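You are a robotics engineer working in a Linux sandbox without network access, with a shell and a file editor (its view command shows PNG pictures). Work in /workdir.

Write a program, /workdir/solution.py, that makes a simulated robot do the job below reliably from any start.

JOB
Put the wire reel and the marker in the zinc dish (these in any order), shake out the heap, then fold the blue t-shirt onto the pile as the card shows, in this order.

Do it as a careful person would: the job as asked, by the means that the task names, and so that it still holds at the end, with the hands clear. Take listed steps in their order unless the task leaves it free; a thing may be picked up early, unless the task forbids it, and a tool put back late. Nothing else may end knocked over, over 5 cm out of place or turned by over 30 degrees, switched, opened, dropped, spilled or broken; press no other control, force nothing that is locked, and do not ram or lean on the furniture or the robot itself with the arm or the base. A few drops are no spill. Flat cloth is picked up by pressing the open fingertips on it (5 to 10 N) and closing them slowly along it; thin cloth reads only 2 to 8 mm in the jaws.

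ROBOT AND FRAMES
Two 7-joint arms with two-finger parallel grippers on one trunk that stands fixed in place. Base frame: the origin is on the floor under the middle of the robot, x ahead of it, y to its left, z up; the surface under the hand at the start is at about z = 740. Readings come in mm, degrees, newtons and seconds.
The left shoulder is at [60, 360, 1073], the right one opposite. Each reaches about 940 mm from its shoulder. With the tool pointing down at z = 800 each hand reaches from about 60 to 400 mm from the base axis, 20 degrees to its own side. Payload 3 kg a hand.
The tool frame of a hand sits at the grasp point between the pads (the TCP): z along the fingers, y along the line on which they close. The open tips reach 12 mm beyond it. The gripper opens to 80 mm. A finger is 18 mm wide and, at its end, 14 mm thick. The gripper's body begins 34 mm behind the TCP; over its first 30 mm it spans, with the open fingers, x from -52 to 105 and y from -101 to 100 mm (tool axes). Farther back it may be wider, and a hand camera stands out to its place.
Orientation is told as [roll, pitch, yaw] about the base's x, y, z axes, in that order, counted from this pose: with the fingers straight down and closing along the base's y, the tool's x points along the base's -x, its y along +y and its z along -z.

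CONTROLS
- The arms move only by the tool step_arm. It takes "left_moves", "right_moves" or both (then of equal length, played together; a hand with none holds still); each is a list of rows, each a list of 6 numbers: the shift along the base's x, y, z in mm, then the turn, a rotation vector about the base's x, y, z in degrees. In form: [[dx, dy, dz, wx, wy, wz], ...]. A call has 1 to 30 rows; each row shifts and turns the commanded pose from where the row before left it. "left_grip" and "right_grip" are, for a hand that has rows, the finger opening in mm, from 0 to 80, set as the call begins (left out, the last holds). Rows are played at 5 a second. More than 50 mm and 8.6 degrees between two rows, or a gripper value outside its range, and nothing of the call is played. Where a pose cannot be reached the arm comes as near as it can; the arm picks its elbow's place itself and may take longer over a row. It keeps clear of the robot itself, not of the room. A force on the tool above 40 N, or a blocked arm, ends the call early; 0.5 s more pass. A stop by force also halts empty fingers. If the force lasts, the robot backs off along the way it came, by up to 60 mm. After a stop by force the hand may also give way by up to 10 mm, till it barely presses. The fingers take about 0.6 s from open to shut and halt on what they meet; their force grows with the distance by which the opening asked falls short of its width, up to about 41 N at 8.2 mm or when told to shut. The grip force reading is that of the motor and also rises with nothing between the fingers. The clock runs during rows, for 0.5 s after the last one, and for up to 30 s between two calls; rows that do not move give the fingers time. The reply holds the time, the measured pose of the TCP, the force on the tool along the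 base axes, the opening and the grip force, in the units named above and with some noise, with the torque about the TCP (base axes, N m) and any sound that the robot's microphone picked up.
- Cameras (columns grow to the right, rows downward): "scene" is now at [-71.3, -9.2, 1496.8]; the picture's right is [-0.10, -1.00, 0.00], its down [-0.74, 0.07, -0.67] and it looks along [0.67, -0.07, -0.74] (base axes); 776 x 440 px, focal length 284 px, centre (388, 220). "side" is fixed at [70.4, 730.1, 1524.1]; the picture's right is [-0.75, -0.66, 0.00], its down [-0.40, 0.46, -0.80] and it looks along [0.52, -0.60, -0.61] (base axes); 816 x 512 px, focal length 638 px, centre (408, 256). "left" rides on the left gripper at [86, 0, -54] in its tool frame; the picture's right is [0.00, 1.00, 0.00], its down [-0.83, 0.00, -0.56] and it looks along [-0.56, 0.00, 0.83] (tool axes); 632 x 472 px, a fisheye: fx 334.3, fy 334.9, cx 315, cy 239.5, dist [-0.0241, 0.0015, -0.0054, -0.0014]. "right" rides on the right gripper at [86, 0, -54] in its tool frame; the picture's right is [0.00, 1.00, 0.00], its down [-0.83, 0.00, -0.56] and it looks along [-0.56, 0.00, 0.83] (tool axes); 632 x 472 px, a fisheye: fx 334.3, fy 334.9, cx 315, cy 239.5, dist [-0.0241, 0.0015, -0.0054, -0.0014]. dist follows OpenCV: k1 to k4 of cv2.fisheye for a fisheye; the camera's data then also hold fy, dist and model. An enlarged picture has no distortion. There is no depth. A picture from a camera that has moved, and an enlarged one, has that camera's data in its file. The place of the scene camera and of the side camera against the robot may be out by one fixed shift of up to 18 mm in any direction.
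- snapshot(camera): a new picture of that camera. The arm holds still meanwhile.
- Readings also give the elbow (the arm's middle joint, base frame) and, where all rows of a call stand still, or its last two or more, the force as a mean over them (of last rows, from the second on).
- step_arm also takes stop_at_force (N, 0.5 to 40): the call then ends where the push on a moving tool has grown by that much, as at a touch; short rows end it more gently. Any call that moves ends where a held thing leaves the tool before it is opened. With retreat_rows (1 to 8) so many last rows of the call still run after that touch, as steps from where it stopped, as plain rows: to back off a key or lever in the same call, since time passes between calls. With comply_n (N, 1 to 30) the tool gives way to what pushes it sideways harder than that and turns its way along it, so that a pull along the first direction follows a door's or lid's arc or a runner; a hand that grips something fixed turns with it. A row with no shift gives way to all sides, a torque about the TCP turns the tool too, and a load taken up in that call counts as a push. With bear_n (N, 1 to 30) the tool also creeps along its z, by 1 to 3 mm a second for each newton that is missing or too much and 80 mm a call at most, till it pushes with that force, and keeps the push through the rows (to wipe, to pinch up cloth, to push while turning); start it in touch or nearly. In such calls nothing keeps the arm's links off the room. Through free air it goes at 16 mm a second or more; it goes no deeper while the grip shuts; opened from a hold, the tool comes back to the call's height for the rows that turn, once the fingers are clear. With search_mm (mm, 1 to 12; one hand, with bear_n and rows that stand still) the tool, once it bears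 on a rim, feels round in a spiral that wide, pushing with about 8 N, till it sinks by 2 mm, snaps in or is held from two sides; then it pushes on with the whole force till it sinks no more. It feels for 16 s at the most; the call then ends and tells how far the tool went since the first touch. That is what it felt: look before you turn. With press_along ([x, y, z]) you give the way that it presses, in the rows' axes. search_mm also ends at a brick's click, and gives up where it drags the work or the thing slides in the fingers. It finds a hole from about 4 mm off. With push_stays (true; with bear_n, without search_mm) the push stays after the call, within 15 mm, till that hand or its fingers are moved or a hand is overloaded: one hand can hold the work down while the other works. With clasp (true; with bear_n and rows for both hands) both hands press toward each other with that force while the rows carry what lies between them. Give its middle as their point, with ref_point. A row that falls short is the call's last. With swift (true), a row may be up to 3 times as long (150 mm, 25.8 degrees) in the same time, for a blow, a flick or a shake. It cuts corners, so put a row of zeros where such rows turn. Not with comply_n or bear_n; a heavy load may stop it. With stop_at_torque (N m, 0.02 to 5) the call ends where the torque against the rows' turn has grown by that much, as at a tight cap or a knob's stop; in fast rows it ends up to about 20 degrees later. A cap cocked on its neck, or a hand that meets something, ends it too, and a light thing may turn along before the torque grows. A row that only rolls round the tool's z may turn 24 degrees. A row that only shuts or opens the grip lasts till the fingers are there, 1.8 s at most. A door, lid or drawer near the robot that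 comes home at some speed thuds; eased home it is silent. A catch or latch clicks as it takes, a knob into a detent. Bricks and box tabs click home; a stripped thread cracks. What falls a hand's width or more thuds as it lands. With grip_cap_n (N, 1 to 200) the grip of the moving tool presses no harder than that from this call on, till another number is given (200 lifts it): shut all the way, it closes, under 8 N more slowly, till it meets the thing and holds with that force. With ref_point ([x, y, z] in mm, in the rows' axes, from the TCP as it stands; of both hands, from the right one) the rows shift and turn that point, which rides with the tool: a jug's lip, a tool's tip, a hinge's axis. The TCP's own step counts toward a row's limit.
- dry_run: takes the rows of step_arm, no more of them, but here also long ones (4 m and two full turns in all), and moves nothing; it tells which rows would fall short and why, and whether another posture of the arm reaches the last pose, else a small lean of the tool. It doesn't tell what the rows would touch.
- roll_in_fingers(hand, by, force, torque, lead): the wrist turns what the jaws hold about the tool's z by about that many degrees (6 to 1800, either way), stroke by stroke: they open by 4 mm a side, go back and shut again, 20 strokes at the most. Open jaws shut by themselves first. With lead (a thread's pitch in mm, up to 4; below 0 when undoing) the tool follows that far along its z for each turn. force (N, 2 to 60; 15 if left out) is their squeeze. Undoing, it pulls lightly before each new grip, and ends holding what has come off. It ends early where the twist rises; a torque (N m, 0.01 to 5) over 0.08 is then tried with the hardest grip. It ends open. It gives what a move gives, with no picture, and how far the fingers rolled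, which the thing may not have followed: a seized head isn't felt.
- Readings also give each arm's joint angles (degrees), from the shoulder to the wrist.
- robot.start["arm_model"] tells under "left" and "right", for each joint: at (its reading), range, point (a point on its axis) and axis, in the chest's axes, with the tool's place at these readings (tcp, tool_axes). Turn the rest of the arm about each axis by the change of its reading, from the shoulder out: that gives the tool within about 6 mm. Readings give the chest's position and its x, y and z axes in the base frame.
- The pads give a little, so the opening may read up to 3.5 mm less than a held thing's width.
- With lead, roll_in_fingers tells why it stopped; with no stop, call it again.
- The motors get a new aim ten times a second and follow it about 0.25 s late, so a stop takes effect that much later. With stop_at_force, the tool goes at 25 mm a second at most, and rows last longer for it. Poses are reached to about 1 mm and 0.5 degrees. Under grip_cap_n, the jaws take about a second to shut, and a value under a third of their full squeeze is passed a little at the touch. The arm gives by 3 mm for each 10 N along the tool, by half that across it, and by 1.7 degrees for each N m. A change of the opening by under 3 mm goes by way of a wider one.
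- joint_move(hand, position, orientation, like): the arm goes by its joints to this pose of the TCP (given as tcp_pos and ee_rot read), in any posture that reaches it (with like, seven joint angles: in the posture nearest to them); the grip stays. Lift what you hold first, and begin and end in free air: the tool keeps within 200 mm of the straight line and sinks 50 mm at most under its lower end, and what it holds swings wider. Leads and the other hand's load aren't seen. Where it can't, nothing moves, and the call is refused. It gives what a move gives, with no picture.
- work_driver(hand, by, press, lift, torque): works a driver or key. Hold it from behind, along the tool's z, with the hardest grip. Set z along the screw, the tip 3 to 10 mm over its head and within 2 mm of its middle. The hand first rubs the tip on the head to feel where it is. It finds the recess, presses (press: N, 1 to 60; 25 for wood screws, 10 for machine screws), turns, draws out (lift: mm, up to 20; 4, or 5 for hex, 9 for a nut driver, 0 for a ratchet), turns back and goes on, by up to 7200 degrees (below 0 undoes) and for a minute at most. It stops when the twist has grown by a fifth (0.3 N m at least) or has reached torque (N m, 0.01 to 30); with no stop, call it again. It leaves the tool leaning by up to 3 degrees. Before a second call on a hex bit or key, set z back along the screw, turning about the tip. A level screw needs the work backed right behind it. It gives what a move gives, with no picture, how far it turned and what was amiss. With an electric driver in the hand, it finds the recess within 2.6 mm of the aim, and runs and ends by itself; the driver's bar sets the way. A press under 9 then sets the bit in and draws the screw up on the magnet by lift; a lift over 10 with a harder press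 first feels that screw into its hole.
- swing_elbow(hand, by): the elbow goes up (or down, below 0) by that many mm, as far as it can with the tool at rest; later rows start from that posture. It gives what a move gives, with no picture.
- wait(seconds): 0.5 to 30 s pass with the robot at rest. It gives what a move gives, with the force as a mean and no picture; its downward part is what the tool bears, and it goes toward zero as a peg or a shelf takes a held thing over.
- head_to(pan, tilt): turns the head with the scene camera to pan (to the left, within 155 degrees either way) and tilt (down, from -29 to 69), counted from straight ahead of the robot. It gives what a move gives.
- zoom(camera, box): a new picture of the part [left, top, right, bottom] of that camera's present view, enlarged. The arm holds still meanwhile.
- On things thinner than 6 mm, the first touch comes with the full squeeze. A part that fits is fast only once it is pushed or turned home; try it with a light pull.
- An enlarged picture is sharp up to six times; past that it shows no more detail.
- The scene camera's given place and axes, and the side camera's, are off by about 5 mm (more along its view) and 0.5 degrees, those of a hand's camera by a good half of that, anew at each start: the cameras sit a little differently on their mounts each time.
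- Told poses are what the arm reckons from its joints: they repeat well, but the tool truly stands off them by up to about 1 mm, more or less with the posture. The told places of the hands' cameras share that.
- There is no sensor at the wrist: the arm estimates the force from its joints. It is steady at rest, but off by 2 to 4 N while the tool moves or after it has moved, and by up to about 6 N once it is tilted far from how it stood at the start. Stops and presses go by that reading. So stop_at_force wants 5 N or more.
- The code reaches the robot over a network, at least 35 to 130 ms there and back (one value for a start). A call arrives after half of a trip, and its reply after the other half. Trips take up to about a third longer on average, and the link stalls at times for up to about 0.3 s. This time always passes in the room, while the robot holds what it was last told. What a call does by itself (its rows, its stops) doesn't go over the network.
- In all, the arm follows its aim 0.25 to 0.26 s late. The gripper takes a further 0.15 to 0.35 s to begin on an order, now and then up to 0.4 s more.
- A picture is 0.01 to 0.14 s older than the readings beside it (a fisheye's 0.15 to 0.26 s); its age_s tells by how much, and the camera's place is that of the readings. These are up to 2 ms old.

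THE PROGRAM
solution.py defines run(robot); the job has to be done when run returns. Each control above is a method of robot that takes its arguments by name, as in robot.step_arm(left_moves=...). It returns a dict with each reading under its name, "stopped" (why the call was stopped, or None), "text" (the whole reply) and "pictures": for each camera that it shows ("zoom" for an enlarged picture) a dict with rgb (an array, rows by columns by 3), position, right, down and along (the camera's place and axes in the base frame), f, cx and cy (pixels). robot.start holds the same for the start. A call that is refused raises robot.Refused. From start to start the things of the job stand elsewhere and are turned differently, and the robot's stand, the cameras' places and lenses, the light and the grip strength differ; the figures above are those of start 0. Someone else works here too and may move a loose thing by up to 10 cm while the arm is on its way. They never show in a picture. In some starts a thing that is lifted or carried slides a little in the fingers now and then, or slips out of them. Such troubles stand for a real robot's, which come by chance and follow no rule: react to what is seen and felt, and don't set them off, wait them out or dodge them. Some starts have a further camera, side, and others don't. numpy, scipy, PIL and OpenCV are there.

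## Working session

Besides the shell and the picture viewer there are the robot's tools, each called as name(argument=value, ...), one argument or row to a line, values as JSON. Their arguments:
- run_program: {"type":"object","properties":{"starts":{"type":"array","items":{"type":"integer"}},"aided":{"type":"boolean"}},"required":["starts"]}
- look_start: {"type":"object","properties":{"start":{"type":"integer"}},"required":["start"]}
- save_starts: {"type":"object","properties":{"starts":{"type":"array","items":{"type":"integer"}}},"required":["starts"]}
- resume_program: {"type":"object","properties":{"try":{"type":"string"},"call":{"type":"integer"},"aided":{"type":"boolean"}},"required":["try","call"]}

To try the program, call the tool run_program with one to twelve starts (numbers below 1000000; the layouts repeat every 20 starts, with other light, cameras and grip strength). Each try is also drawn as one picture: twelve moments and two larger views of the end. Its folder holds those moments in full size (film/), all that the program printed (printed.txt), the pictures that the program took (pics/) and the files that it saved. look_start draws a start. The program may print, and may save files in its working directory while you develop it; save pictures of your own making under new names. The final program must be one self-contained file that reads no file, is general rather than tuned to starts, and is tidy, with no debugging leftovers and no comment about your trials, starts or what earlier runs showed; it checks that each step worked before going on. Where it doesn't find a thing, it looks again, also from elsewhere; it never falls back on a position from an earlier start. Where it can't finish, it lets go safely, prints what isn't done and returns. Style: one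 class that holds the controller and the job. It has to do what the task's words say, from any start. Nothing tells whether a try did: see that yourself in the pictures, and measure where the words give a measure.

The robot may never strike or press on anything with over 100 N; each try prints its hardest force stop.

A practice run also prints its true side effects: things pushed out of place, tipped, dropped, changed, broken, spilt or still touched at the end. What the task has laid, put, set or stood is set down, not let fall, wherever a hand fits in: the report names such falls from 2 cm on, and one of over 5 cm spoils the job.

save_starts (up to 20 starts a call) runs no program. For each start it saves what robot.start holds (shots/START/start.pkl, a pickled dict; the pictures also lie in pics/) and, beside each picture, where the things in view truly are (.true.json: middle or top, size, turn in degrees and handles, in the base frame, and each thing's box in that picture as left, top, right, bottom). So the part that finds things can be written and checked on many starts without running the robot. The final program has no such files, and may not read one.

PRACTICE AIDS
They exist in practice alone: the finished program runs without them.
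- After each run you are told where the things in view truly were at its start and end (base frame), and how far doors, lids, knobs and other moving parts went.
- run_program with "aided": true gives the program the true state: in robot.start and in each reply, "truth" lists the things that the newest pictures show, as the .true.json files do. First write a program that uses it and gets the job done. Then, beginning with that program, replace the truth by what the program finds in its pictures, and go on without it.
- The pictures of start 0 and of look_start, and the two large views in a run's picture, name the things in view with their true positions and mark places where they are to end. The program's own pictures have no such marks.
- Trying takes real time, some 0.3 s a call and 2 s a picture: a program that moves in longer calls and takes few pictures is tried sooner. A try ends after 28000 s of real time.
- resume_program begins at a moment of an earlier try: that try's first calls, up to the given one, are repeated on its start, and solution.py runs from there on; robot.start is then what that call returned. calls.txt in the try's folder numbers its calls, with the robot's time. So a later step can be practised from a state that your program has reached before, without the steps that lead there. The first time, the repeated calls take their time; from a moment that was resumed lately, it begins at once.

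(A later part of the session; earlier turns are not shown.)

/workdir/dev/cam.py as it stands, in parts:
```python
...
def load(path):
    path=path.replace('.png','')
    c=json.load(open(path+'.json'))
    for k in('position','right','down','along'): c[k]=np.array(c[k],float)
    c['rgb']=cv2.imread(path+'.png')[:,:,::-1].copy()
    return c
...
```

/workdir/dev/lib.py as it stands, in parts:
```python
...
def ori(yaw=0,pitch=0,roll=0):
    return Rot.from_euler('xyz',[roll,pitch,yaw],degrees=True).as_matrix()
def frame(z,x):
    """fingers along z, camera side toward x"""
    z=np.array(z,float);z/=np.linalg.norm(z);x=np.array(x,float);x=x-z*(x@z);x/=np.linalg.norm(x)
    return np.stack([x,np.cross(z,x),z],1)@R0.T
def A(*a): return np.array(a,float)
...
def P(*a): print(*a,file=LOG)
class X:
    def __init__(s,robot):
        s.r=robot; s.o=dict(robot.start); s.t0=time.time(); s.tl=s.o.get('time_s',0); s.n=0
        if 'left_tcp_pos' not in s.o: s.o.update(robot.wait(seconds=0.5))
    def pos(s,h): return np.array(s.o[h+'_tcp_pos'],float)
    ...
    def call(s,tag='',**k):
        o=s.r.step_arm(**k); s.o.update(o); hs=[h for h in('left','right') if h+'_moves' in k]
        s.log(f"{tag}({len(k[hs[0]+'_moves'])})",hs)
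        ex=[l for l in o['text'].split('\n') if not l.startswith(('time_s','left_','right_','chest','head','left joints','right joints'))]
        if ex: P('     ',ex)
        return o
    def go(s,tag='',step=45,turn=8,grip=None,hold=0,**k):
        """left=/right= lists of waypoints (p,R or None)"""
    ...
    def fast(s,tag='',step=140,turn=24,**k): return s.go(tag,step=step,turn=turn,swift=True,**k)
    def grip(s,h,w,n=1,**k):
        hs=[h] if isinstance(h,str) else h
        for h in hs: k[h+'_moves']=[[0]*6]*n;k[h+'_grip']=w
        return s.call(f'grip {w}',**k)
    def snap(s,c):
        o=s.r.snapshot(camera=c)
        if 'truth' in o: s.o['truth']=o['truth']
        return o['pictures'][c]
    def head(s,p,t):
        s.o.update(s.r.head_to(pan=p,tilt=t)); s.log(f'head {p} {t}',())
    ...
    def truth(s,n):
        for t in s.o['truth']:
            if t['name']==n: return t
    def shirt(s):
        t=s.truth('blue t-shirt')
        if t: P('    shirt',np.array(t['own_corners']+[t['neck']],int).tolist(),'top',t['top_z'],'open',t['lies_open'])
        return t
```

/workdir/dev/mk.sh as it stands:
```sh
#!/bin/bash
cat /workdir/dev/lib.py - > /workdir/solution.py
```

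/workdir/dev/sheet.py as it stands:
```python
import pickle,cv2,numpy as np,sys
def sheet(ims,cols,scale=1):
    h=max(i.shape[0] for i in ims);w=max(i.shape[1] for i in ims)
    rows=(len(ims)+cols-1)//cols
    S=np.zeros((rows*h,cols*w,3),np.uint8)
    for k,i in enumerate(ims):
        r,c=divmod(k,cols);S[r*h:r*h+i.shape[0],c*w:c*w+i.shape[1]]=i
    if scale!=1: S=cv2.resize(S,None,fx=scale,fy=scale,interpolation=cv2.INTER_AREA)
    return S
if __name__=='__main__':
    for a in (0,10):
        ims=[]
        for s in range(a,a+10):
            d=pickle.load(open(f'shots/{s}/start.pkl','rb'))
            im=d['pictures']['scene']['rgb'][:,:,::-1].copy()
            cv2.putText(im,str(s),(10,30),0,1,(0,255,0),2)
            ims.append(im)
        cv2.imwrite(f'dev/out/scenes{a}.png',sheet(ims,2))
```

```bash
cd /workdir; d=$(ls -d runs/005*); ls $d $d/pics | grep -v json | tr '\n' ' '; cat $d/log.txt
```

```text
runs/005_start1: calls.txt film film.png log.txt pics printed.txt solution.py  runs/005_start1/pics: 000_left.png 000_right.png 000_scene.png 000_side.png 003_scene.png 005_scene.png 007_scene.png 009_scene.png 033_scene.png 035_scene.png 036_left.png 039_scene.png 040_left.png 043_scene.png 044_left.png [1.4 +1.4|1] a(4) l:[450,300,1100] r[0,0,0] F[0,-1,0] w80.0 g0 q[4,-28,4,143,2,66,7] r:[450,-301,1100] r[0,0,0] F[-1,0,0] w80.0 g0 q[12,-28,-3,143,-1,66,10]
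[3.0 +1.6|3] head 0 0
[4.8 +1.8|7] head -60 15
[7.4 +2.6|11] head 60 15
[9.2 +1.8|15] head 0 69
[10.9 +1.7|18] head 0 30
[12.4 +1.5|20] grip 0(1) r:[450,-300,1100] r[0,0,0] F[-1,0,0] w0.0 g32 q[12,-28,-3,143,-1,66,10]
[13.8 +1.4|21] grip 80(1) r:[450,-300,1100] r[0,0,0] F[-1,0,0] w80.0 g0 q[12,-28,-3,143,-1,66,10]
[16.0 +2.2|23] grip 0(3) r:[450,-300,1100] r[0,0,0] F[-1,0,0] w0.0 g31 q[12,-28,-3,143,-1,66,10]
[17.1 +1.1|25] open moving(3) r:[450,-300,1090] r[0,0,0] F[-1,1,1] w79.7 g0 q[12,-28,-3,144,-1,64,10]
[18.8 +1.7|27] shut moving(3) r:[450,-300,1100] r[0,0,0] F[0,0,-1] w0.0 g31 q[12,-28,-3,143,-1,66,10]
[20.3 +1.5|29] shake z(4) r:[450,-300,1100] r[0,0,0] F[0,0,1] w0.0 g32 q[11,-28,-2,143,-1,66,10]
[21.7 +1.4|30] shake x(4) r:[451,-301,1098] r[0,0,0] F[0,0,0] w0.0 g31 q[12,-28,-3,143,-2,65,10]
[23.1 +1.4|32] shake x50(4) r:[450,-300,1099] r[0,0,0] F[1,-1,-1] w0.0 g31 q[12,-28,-3,143,-1,65,10]
[25.1 +2.0|35] fast y(3) l:[451,597,1101] r[0,0,0] F[-1,1,2] w80.0 g0 q[-9,-18,-20,132,-7,65,-26] r:[450,138,1101] r[0,0,0] F[0,0,0] w0.0 g31 q[30,15,25,96,-7,70,56]
[27.3 +2.2|38] fast y(3) l:[450,304,1100] r[0,0,0] F[-2,-2,4] w80.0 g0 q[4,-28,4,143,2,66,6] r:[449,-296,1101] r[0,0,0] F[-1,0,0] w0.0 g30 q[12,-28,-2,143,-1,66,10]
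[28.8 +1.5|40] fast x(2) r:[740,-301,1099] r[0,0,0] F[0,1,0] w0.0 g31 q[8,24,-4,82,2,75,4]
[31.2 +2.4|43] fast x(3) r:[302,-301,1102] r[0,0,0] F[0,0,0] w0.0 g31 q[13,-60,0,161,0,79,13]
[33.2 +2.0|45] fast z(2) r:[448,-301,850] r[0,0,0] F[0,0,-1] w0.0 g32 q[11,2,-2,158,0,21,8]
[34.7 +1.5|48] fast z(3) r:[450,-300,1290] r[0,0,0] F[0,0,0] w0.0 g31 q[10,-28,-1,114,0,93,9]
[36.3 +1.6|50] fast yaw(5) r:[450,-300,1101] r[0,0,100] F[0,0,0] w0.0 g31 q[30,-30,-19,142,-11,66,-82]
[38.0 +1.7|52] fast yaw(5) r:[450,-300,1099] r[0,0,0] F[-1,0,0] w0.0 g32 q[10,-28,-1,143,0,65,10]
[39.8 +1.8|55] level fwd high(5) r:[600,-149,1650] r[4,-90,-4] F[0,0,-1] w0.0 g31 q[-13,-13,29,84,-40,24,44]
[42.5 +2.7|59] left level -y(6) l:[548,48,1001] r[-85,90,5] F[2,3,2] w80.0 g0 q[8,17,6,129,100,81,32]
[45.1 +2.6|66] left back(5) l:[450,300,1099] r[0,0,0] F[0,0,2] w80.0 g0 q[5,-28,4,143,2,66,7]
[47.4 +2.3|69] left level -y cam down(6) l:[550,49,1100] r[-26,-90,-65] F[2,2,3] w80.0 g0 q[67,10,-55,130,104,87,-135]
[49.6 +2.2|75] left back(6) l:[450,300,1101] r[0,-1,0] F[-1,-1,1] w80.0 g0 q[-5,-29,12,143,7,65,3]
[51.2 +1.6|77] left level -y cam back(4) l:[550,50,998] r[-90,0,-1] F[0,2,4] w80.0 g0 q[12,18,1,128,100,83,-57]
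[53.2 +2.0|82] left back(5) l:[450,300,1102] r[0,0,0] F[1,1,3] w80.0 g0 q[-1,-29,8,143,5,66,5] r:[449,-299,1100] r[0,0,0] F[-1,1,0] w0.0 g31 q[11,-29,-2,143,-1,66,10]
[56.8 +3.6|87] down(3) l:[350,330,789] r[0,0,0] F[0,-2,2] w80.0 g0 q[0,6,1,173,-17,1,18] r:[330,-330,790] r[0,0,0] F[1,0,1] w0.0 g31 q[-68,-49,105,168,94,47,-52]
[57.6 +0.8|89] touch(1) l:[350,330,760] r[0,0,0] F[2,0,2] w80.0 g0 q[7,15,-7,170,-20,-6,20] r:[331,-330,759] r[0,0,0] F[1,0,1] w0.0 g31 q[-75,-52,115,164,101,46,-55]
[58.4 +0.8|90] bear(1) l:[349,330,759] r[0,0,0] F[1,0,2] w80.0 g0 q[7,15,-7,170,-20,-6,20] r:[331,-330,758] r[0,0,0] F[1,0,1] w0.0 g31 q[-76,-52,115,164,101,46,-56]
[59.9 +1.5|92] bear shut(1) l:[350,330,758] r[0,0,0] F[1,-1,2] w0.0 g31 q[8,16,-7,170,-20,-6,20] r:[331,-330,753] r[0,0,0] F[1,0,2] w0.0 g31 q[-77,-52,116,164,102,47,-56]
[62.0 +2.1|95] up(1) l:[349,331,791] r[0,0,0] F[0,0,1] w59.5 g0 q[-4,6,4,173,-19,2,19] r:[330,-330,790] r[0,0,0] F[0,0,0] w60.2 g0 q[-68,-48,105,168,94,46,-52]
[63.1 +1.1|97] press(3) l:[350,330,753] r[0,1,0] F[1,-1,1] w59.5 g0 q[8,17,-8,169,-25,-6,24] r:[330,-330,752] r[0,0,0] F[-1,-1,-1] w60.2 g0 q[-77,-51,117,164,104,46,-57]
      ['stops so far: 1, the hardest at 40 N', 'stopped in row 3 (right hand): the force on the tool passed its limit at 40 N (the readings are from after the stop); the commanded pose is now the measured one']
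[64.8 +1.7|99] grip 0(1) l:[349,330,753] r[0,0,0] F[1,0,1] w0.0 g31 q[7,17,-8,169,-25,-6,24] r:[331,-330,752] r[0,0,0] F[-1,0,-1] w0.0 g31 q[-78,-51,117,164,104,46,-57]
      ['stops so far: 1, the hardest at 40 N']
[66.2 +1.4|101] up(1) l:[350,330,791] r[0,0,0] F[1,-1,1] w60.2 g0 q[-8,6,8,172,-22,2,21] r:[330,-330,790] r[0,0,0] F[0,0,0] w59.5 g0 q[-69,-46,106,168,94,44,-52]
      ['stops so far: 1, the hardest at 40 N']
```

```bash
cd /workdir/dev; python3 -c "
from sheet import *
d='../runs/005_start1/pics/'
cv2.imwrite('out/a.png',sheet([cv2.imread(d+n+'_scene.png') for n in ['003','005','007','009','035','039']],3,0.66))
import json
for t in json.load(open('../shots/1/pics/000_scene.true.json'))['things']: print(t['name'])
"
```

```text
wire reel
odds dish
marker
blue t-shirt
red towel
```

View /workdir/dev/out/a.png

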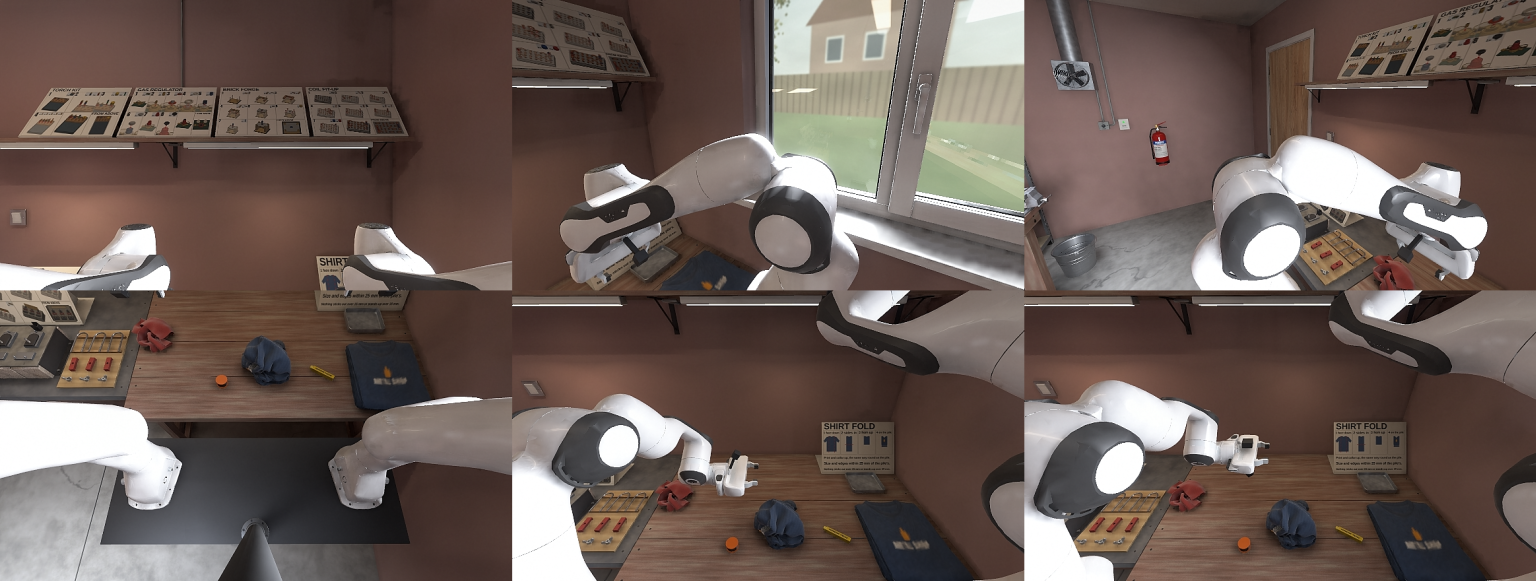

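```bash
cd /workdir; cat > dev/expA.py <<'E'
import glob
S={'left':1,'right':-1};OT={'left':'right','right':'left'}
def inward(h,phi=0,back=0):
    s=S[h];c,n=np.cos(np.radians(phi)),np.sin(np.radians(phi))
    return ori(0,back)@frame([0,-s*c,-n],[0,s*n,-c])
def tidy(x):
    m=x.truth('marker');r=x.truth('wire reel');d=A(*x.truth('odds dish')['top'])
    p=A(*r['centre'])
    x.fast('over reel',left=([420,450,1150],inward('left',30)),right=(p+[0,0,260],ori()))
    x.go('down',right=(p+[0,0,4],None))
    x.grip('right',0)
    x.go('carry',right=[(p+[0,0,260],None),(d+[25,0,260],ori(0,-10)),(d+[25,0,21],None)])
    x.grip('right',62)
    p=A(*m['centre'])
    x.go('over marker',right=[(d+[25,0,150],None),(p+[0,0,150],ori(m['yaw'])),(p+[0,0,6],None)])
    x.grip('right',0)
    x.go('carry',right=[(p+[0,0,150],None),(d+[-32,0,150],ori(90)),(d+[-32,0,17],None)])
    x.grip('right',30)
    x.go('up',right=[(d+[-32,0,200],None)])
def corners(x,fake):
    x.snap('scene')
    if DRY: return np.array(fake,float)
    return np.array(x.shirt()['own_corners'],float)
def airgrab(x,G,c):
    s=S[G]
    x.snap(G)
    g=c+[0,0,25]
    g[2]=max(g[2],865)
    x.fast('approach',**{G:[(g+[0,s*150,0],inward(G)),(g+[0,-s*5,0],None)]},grip=80,step=100)
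    x.snap(G)
    x.grip(G,0)
    x.snap(G)
def swap(x,G,top):
    H=OT[G];s=S[G];L=np.linalg.norm(x.pos(G)-x.pos(H))
    x.fast('level',**{G:([480,s*.35*L,1400],inward(G)),H:([480,-s*.35*L,1300],inward(H))},step=110)
    x.fast('let go',**{H:[(None,None),(None,None),([480,-s*400,1300],None),([480,-s*330,1000],None)],G:[(None,None),(None,None),([480,s*.3*L,1500],None),([480,0,top],None)]},grip={H:80},step=110,hold=3)
def stretch(x,L,z):
    x.fast('spread',left=([480,L/2-30,z],inward('left',20)),right=([480,-L/2+30,z],inward('right',20)),step=110)
    x.go('taut',left=([480,L/2+10,z],None),right=([480,-L/2-10,z],None),step=10,stop_at_force=6)
    x.snap('scene');x.snap('side');x.shirt()
    return (x.pos('left')[1]-x.pos('right')[1])/2-5
def lay(x,w,hang,away):
    def at(px,z,phi,back): return {h:([px,S[h]*w,z],inward(h,phi,back)) for h in S}
    if away: pts=[at(280,760+hang,30,0),at(290,700+hang,40,0),at(560,740+hang*.45,70,-10),at(760,810,90,-20),at(830,775,90,-25)]
    else: pts=[at(760,770+hang,20,-30),at(780,700+hang,30,-30),at(560,740+hang*.5,70,0),at(380,820,90,15),at(290,785,90,25)]
    x.fast('to start',**{h:pts[0][h] for h in S},step=110)
    x.go('lay',**{h:[p[h] for p in pts[1:]] for h in S},step=60,turn=20,swift=True)
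    x.fast('let go',**{h:[(None,None),(None,None),(x.pos(h)+[0,0,90],None),([420,S[h]*400,1150],ori())] for h in S},grip=50,step=110)
    x.head(0,50);x.snap('scene');x.snap('left');x.snap('right');x.snap('side');x.shirt()
def pinch(x,pts,yaws,w=50):
    R={h:ori(yaws[h],np.interp(pts[h][0],[280,400,720,850],[25,0,0,-25])) for h in pts}
    x.fast('over',**{h:[([*pts[h][:2],860],R[h]),([*pts[h][:2],768],None)] for h in pts},grip=w,step=110)
    x.call('bear',**{h+'_moves':[[0]*6]*5 for h in pts},bear_n=7)
    x.call('shut',**{h+'_moves':[[0]*6] for h in pts},**{h+'_grip':0 for h in pts},bear_n=7)
    for h in pts: x.snap(h)
def run(robot):
    x=X(robot);v=VAR[tuple(robot.start['left_tcp_pos'])];P('variant',v)
    p=A(*x.shirt()['centre'])
    if not DRY: tidy(x)
    x.fast('over heap',left=([480,330,1000],inward('left')),right=[(p+[0,0,260],inward('right',90)),(p+[0,0,260 if DRY else 70],None)],grip=80)
    x.grip('right',0)
    x.fast('lift',right=[(p+[0,0,400],None),([480,0,1450],inward('right'))],hold=3)
    x.head(0,25)
    c=corners(x,[[480,0,1050]]*4);b=2+int(np.argmin(c[2:,2]))
    airgrab(x,'left',c[b]);swap(x,'left',1660)
    c=corners(x,[[480,0,860]]*4)
    a=int(np.argmin(c[:2,2]))
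    P('b',b,'a',a)
    kind,away=v
    if kind=='AC':
        airgrab(x,'right',c[a]);swap(x,'right',1660)
        c=corners(x,[[480,0,1170]]*4)
        airgrab(x,'left',c[1-a]);L,hang=450,720
    else:
        k,L,hang={'BA':(a,790,470),'BD':(5-b,740,520),'BC':(1-a,580,620)}[kind]
        airgrab(x,'right',c[k])
    if not DRY: L=np.linalg.norm(x.pos('left')-x.pos('right'))
    w=stretch(x,L,1500 if hang>600 else 1350)
    lay(x,w,hang,away)
    if kind!='AC':
        c=corners(x,[[500,200,740],[500,-200,740]])[:2]
        c=c[np.argsort(-c[:,1])]
        m=A(500,0,740) if DRY else A(*x.shirt()['centre'])
        pts={h:q+(m-q)/np.linalg.norm(m-q)*22 for h,q in zip(S,c)}
        if all(250<q[0]<860 and S[h]*q[1]>-200 for h,q in pts.items()) and np.linalg.norm(c[0]-c[1])>240:
            pinch(x,pts,{'left':-45,'right':45})
            x.fast('lift',**{h:[(x.pos(h)+[0,0,150],None),([480,S[h]*200,1500],inward(h,20))] for h in S},step=110)
            x.head(0,25)
            w=stretch(x,450,1500)
            lay(x,w,720,away)
E
cat > dev/var.py <<'E'
import pickle,sys
def var(d):
    return 'VAR='+repr({tuple(pickle.load(open(f'/workdir/shots/{s}/start.pkl','rb'))['left_tcp_pos']):v for s,v in d.items()})
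if __name__=='__main__': print(var(eval(sys.argv[1])))
E
(echo DRY=True; python3 dev/var.py "{1:('AC',True),2:('BD',False)}"; cat dev/expA.py) | dev/mk.sh
```

```text
(no output)
```

run_program(
  starts=[1,2],
  aided=true,
)

```text
start 1: the program ran to its end; ended at 46 s after 38 calls; force stops 0; side effects: none; picture: runs/006_start1/film.png
truly, at the start (base frame, mm): wire reel middle [412.0, 139.0, 754.0], turned 101.0 degrees; odds dish top [763.0, -525.0, 744.0], turned -90.0 degrees; marker middle [460.0, -288.0, 749.0], turned 57.0 degrees; blue t-shirt middle [496.0, -53.0, 784.0], its own corners (two of the hem, then the upper outer ends) [[503.0, -147.0, 743.0], [477.0, -43.0, 742.0], [621.0, -134.0, 752.0], [436.0, -122.0, 741.0]], the middle of its top edge [527.0, 56.0, 744.0], 12% lying open; red towel middle [677.0, 470.0, 760.0], its own corners [[639.0, 465.0, 741.0], [599.0, 400.0, 762.0], [626.0, 426.0, 772.0], [707.0, 592.0, 741.0]], 25% lying open
truly, at the end (base frame, mm): wire reel middle [412.0, 139.0, 754.0], turned 101.0 degrees; odds dish top [763.0, -525.0, 744.0], turned -90.0 degrees; marker middle [460.0, -288.0, 749.0], turned 57.0 degrees; blue t-shirt middle [493.0, -26.0, 779.0], its own corners (two of the hem, then the upper outer ends) [[503.0, -141.0, 744.0], [475.0, -30.0, 741.0], [622.0, -113.0, 753.0], [432.0, -116.0, 741.0]], the middle of its top edge [531.0, 67.0, 743.0], 13% lying open; folded blue t-shirt middle [451.0, -552.0, 769.0], turned -89.0 degrees; folded blue t-shirt middle [468.0, -547.0, 749.0], turned -92.0 degrees

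start 2: the program ran to its end; ended at 64 s after 50 calls; force stops 0; side effects: none; picture: runs/006_start2/film.png
truly, at the start (base frame, mm): wire reel middle [415.0, 139.0, 754.0], turned 75.0 degrees; odds dish top [763.0, -525.0, 744.0], turned -90.0 degrees; marker middle [479.0, -296.0, 749.0], turned 60.0 degrees; blue t-shirt middle [541.0, -36.0, 784.0], its own corners (two of the hem, then the upper outer ends) [[533.0, 57.0, 743.0], [559.0, -47.0, 742.0], [415.0, 44.0, 752.0], [600.0, 32.0, 741.0]], the middle of its top edge [509.0, -146.0, 744.0], 12% lying open; red towel middle [677.0, 470.0, 760.0], its own corners [[638.0, 465.0, 741.0], [599.0, 400.0, 762.0], [626.0, 427.0, 772.0], [707.0, 593.0, 741.0]], 25% lying open
truly, at the end (base frame, mm): wire reel middle [415.0, 139.0, 754.0], turned 75.0 degrees; odds dish top [763.0, -525.0, 744.0], turned -90.0 degrees; marker middle [479.0, -296.0, 749.0], turned 60.0 degrees; blue t-shirt middle [541.0, -32.0, 783.0], its own corners (two of the hem, then the upper outer ends) [[532.0, 58.0, 742.0], [559.0, -47.0, 742.0], [413.0, 45.0, 751.0], [600.0, 32.0, 741.0]], the middle of its top edge [516.0, -153.0, 744.0], 12% lying open; folded blue t-shirt middle [472.0, -576.0, 769.0], turned -88.0 degrees; folded blue t-shirt middle [489.0, -570.0, 749.0], turned -91.0 degrees
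```

```bash
cd /workdir; for d in runs/006*; do grep -v shirt $d/log.txt | sed 's/ F\[[^]]*\]//g; s/ g[0-9]* q/ q/g; s/ w[0-9.]* q/ q/g' | cut -c1-230; done
```

```text
variant ('AC', True)
[2.2 +2.2|2] over heap(6) l:[480,330,1000] r[126,-90,144] q[78,-52,-102,141,37,67,-129] r:[496,-53,1044] r[0,0,90] q[26,-1,9,124,0,57,-55]
[3.6 +1.4|3] grip 0(1) r:[496,-53,1044] r[0,0,90] q[26,-1,9,124,0,57,-55]
[5.8 +2.2|4] lift(8) r:[480,0,1450] r[-140,-90,-130] q[34,-19,-7,112,90,63,-94]
[7.1 +1.3|6] head 0 25
[8.6 +1.5|12] approach(4) l:[479,-4,1074] r[148,-90,122] q[121,-59,-85,138,78,24,-146]
[10.3 +1.7|16] grip 0(1) l:[479,-5,1075] r[134,-90,135] q[121,-59,-85,138,79,24,-146]
[11.7 +1.4|19] level(4) l:[481,131,1400] r[-40,-90,-49] q[80,-50,-47,127,54,45,-87] r:[479,-131,1300] r[-171,-90,-98] q[30,-25,-21,135,86,77,-112]
[15.2 +3.5|22] let go(11) l:[480,1,1660] r[-115,-90,26] q[98,-14,-57,74,61,57,-61] r:[480,-331,1000] r[179,-90,-89] q[21,19,-48,136,74,114,-155]
b 2 a 0
[17.1 +1.9|35] approach(5) r:[480,5,885] r[171,-90,-80] q[42,31,-21,133,116,92,-160]
[18.9 +1.8|56] grip 0(1) r:[480,5,885] r[153,-90,-63] q[42,31,-21,133,117,92,-160]
[21.6 +2.7|76] level(6) l:[480,271,1300] r[30,-90,-120] q[68,-60,-59,136,43,60,-93] r:[480,-270,1400] r[160,-90,-70] q[28,-28,-35,122,74,91,-98]
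[25.5 +3.9|83] let go(10) l:[480,330,1000] r[30,-90,-120] q[75,-67,-99,142,23,59,-118] r:[480,0,1660] r[156,-90,-66] q[38,-6,-12,72,78,67,-65]
[27.4 +1.9|88] approach(5) l:[480,-6,1195] r[28,-90,-118] q[118,-67,-70,139,53,11,-114]
[29.1 +1.7|92] grip 0(1) l:[480,-4,1195] r[34,-90,-124] q[118,-68,-70,139,53,11,-114]
[31.3 +2.2|96] spread(4) l:[480,196,1501] r[0,-70,-90] q[80,-43,-47,102,28,69,-60] r:[480,-194,1500] r[0,-70,90] q[30,-22,-25,98,60,89,-77]
[34.2 +2.9|100] taut(5) l:[480,234,1500] r[0,-70,-90] q[78,-46,-48,100,26,73,-61] r:[480,-235,1500] r[0,-70,90] q[29,-22,-29,97,60,94,-78]
[35.5 +1.3|103] to start(2) l:[279,230,1480] r[0,-60,-90] q[58,-64,-23,122,22,78,-46] r:[278,-230,1480] r[0,-60,90] q[21,-53,-14,118,48,95,-66]
[40.6 +5.1|109] lay(18) l:[832,230,774] r[25,0,-90] q[41,68,-39,78,60,27,-110] r:[833,-230,775] r[-25,0,90] q[20,59,-12,83,11,15,-84]
[44.3 +3.7|114] let go(8) l:[420,401,1150] r[0,0,0] q[111,56,-135,138,35,89,-41] r:[421,-399,1148] r[0,0,0] q[31,-42,-29,140,-20,78,12]
[45.7 +1.4|115] head 0 50
variant ('BD', False)
[2.1 +2.1|2] over heap(6) l:[480,331,1000] r[89,-90,-179] q[78,-52,-101,141,36,66,-129] r:[541,-36,1045] r[0,0,90] q[24,7,11,114,-2,59,-55]
[3.8 +1.7|4] grip 0(1) r:[541,-36,1044] r[0,0,90] q[24,7,11,114,-2,59,-55]
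[6.0 +2.2|5] lift(8) r:[480,-1,1449] r[-67,-90,157] q[26,-18,-2,112,91,65,-94]
[7.4 +1.4|7] head 0 25
[9.2 +1.8|14] approach(4) l:[480,-4,1074] r[106,-90,163] q[121,-60,-85,138,77,23,-145]
[10.8 +1.6|17] grip 0(1) l:[480,-5,1075] r[72,-90,-162] q[121,-60,-85,138,78,23,-146]
[12.4 +1.6|21] level(4) l:[479,131,1400] r[-19,-90,-71] q[80,-50,-47,127,54,46,-88] r:[479,-131,1300] r[152,-90,-63] q[21,-24,-14,135,88,80,-111]
[16.0 +3.6|24] let go(11) l:[480,0,1660] r[-134,-90,44] q[101,-14,-59,73,60,57,-61] r:[480,-330,1000] r[126,-90,-36] q[14,16,-40,136,73,111,-154]
b 2 a 0
[17.9 +1.9|36] approach(5) r:[480,5,886] r[180,-90,-90] q[35,30,-13,133,114,89,-161]
[19.8 +1.9|54] grip 0(1) r:[480,5,886] r[5,-90,85] q[35,30,-13,133,115,88,-161]
[22.6 +2.8|79] spread(6) l:[481,340,1350] r[0,-70,-90] q[64,-53,-56,118,26,77,-78] r:[480,-340,1350] r[0,-70,90] q[18,-23,-34,115,56,100,-100]
[24.8 +2.2|84] taut(5) l:[480,380,1350] r[0,-70,-90] q[63,-54,-59,115,24,82,-79] r:[480,-380,1350] r[0,-70,90] q[17,-20,-40,111,55,106,-102]
[27.3 +2.5|91] to start(3) l:[760,375,1290] r[60,-55,-144] q[117,-58,-92,72,10,72,-107] r:[760,-376,1292] r[-59,-55,144] q[7,33,-40,66,92,108,-130]
[31.8 +4.5|99] lay(15) l:[289,375,784] r[-25,0,-90] q[106,-13,-118,167,-28,36,-73] r:[290,-374,783] r[25,0,90] q[48,8,-46,168,12,32,-101]
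[36.1 +4.3|108] let go(7) l:[420,399,1150] r[0,0,0] q[108,59,-134,138,38,91,-43] r:[419,-400,1151] r[0,0,0] q[12,-37,-14,141,-9,76,2]
[37.5 +1.4|110] head 0 50
[39.9 +2.4|122] over(5) l:[499,178,769] r[0,0,-45] q[93,57,-63,133,79,50,-72] r:[501,-178,769] r[0,0,45] q[29,25,-5,139,7,16,-28]
[41.6 +1.7|138] bear(5) l:[500,179,757] r[0,0,-45] q[92,58,-61,132,80,49,-73] r:[501,-178,754] r[0,0,45] q[28,28,-4,139,8,14,-28]
[43.2 +1.6|153] shut(1) l:[500,178,755] r[0,0,-45] q[92,58,-61,132,81,49,-73] r:[500,-178,754] r[0,0,45] q[28,28,-4,139,8,13,-28]
[45.7 +2.5|174] lift(8) l:[480,200,1500] r[0,-69,-90] q[126,24,-148,96,86,115,-83] r:[480,-200,1496] r[0,-69,90] q[54,-29,-38,99,48,82,-72]
[47.1 +1.4|176] head 0 25
[48.0 +0.9|176] spread(1) l:[480,195,1500] r[0,-70,-90] q[126,24,-148,96,87,115,-83] r:[480,-195,1500] r[0,-70,90] q[54,-29,-38,100,49,80,-72]
[50.2 +2.2|178] taut(5) l:[480,234,1500] r[0,-70,-90] q[121,22,-148,95,87,120,-85] r:[480,-235,1500] r[0,-70,90] q[53,-30,-42,98,48,85,-73]
[53.5 +3.3|188] to start(3) l:[738,230,1490] r[57,-57,-142] q[158,-42,-127,28,32,87,-89] r:[735,-231,1490] r[-57,-57,142] q[11,43,-61,29,121,106,-93]
      ['left hand out of reach, approached as far as the arm can: row 3 (row 3: the arm is stretched; short by 22.0 mm and 2.0 degrees)', 'right hand out of reach, approached as far as the arm can: row 3 (row 3: the arm is stretch
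[57.8 +4.3|194] lay(17) l:[290,230,784] r[-25,0,-90] q[94,18,-60,161,45,42,-100] r:[289,-230,785] r[25,0,90] q[120,64,-76,157,78,81,-120]
[61.9 +4.1|199] let go(7) l:[420,399,1151] r[0,0,0] q[32,-42,-30,140,-20,79,13] r:[420,-400,1150] r[0,0,0] q[92,73,-131,136,48,104,-55]
[63.3 +1.4|200] head 0 50
```

```bash
cd /workdir; python3 - <<'E'
s=open('dev/expA.py').read()
s=s.replace("    p=A(*x.shirt()['centre'])\n    if not DRY","""    if v=='pile':
        def pl():
            x.snap('scene');x.snap('right');T=[t for t in x.o['truth'] if 'folded' in t['name']];P(T);return T
        x.fast('a',right=([420,-400,1150],ori()),left=([420,400,1150],ori()));x.head(0,50)
        c=A(*max(pl(),key=lambda t:t['centre'][2])['centre'])
        x.go('over',right=[([c[0],c[1],900],ori()),([c[0],c[1],810],None)],grip=60)
        x.go('touch',right=([c[0],c[1],770],None),step=5,stop_at_force=6)
        x.call('drag',right_moves=[[0,10,0,0,0,0]]*8,bear_n=10)
        x.go('up',right=([c[0],c[1],1050],None),grip=0)
        c=A(*max(pl(),key=lambda t:t['centre'][2])['centre'])
        x.go('side',right=[([c[0],c[1]+190,900],ori()),([c[0],c[1]+190,760],None)])
        x.go('push',right=([c[0],c[1]+120,760],None),step=5,stop_at_force=15)
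        x.go('up',right=[([c[0],c[1]+200,760],None),([c[0],c[1]+100,1050],None)]);pl()
        return
    p=A(*x.shirt()['centre'])
    if not DRY""")
open('dev/expA.py','w').write(s)
E
(echo DRY=False; python3 dev/var.py "{1:('AC',True),2:('AC',False),3:('AC',True),5:('BD',True),6:('BD',False),7:('BA',True),10:('BA',False),11:('BC',True),12:('BC',False),13:('AC',False),14:('BA',True),15:'pile'}"; cat dev/expA.py) | dev/mk.sh
```

```text
(no output)
```

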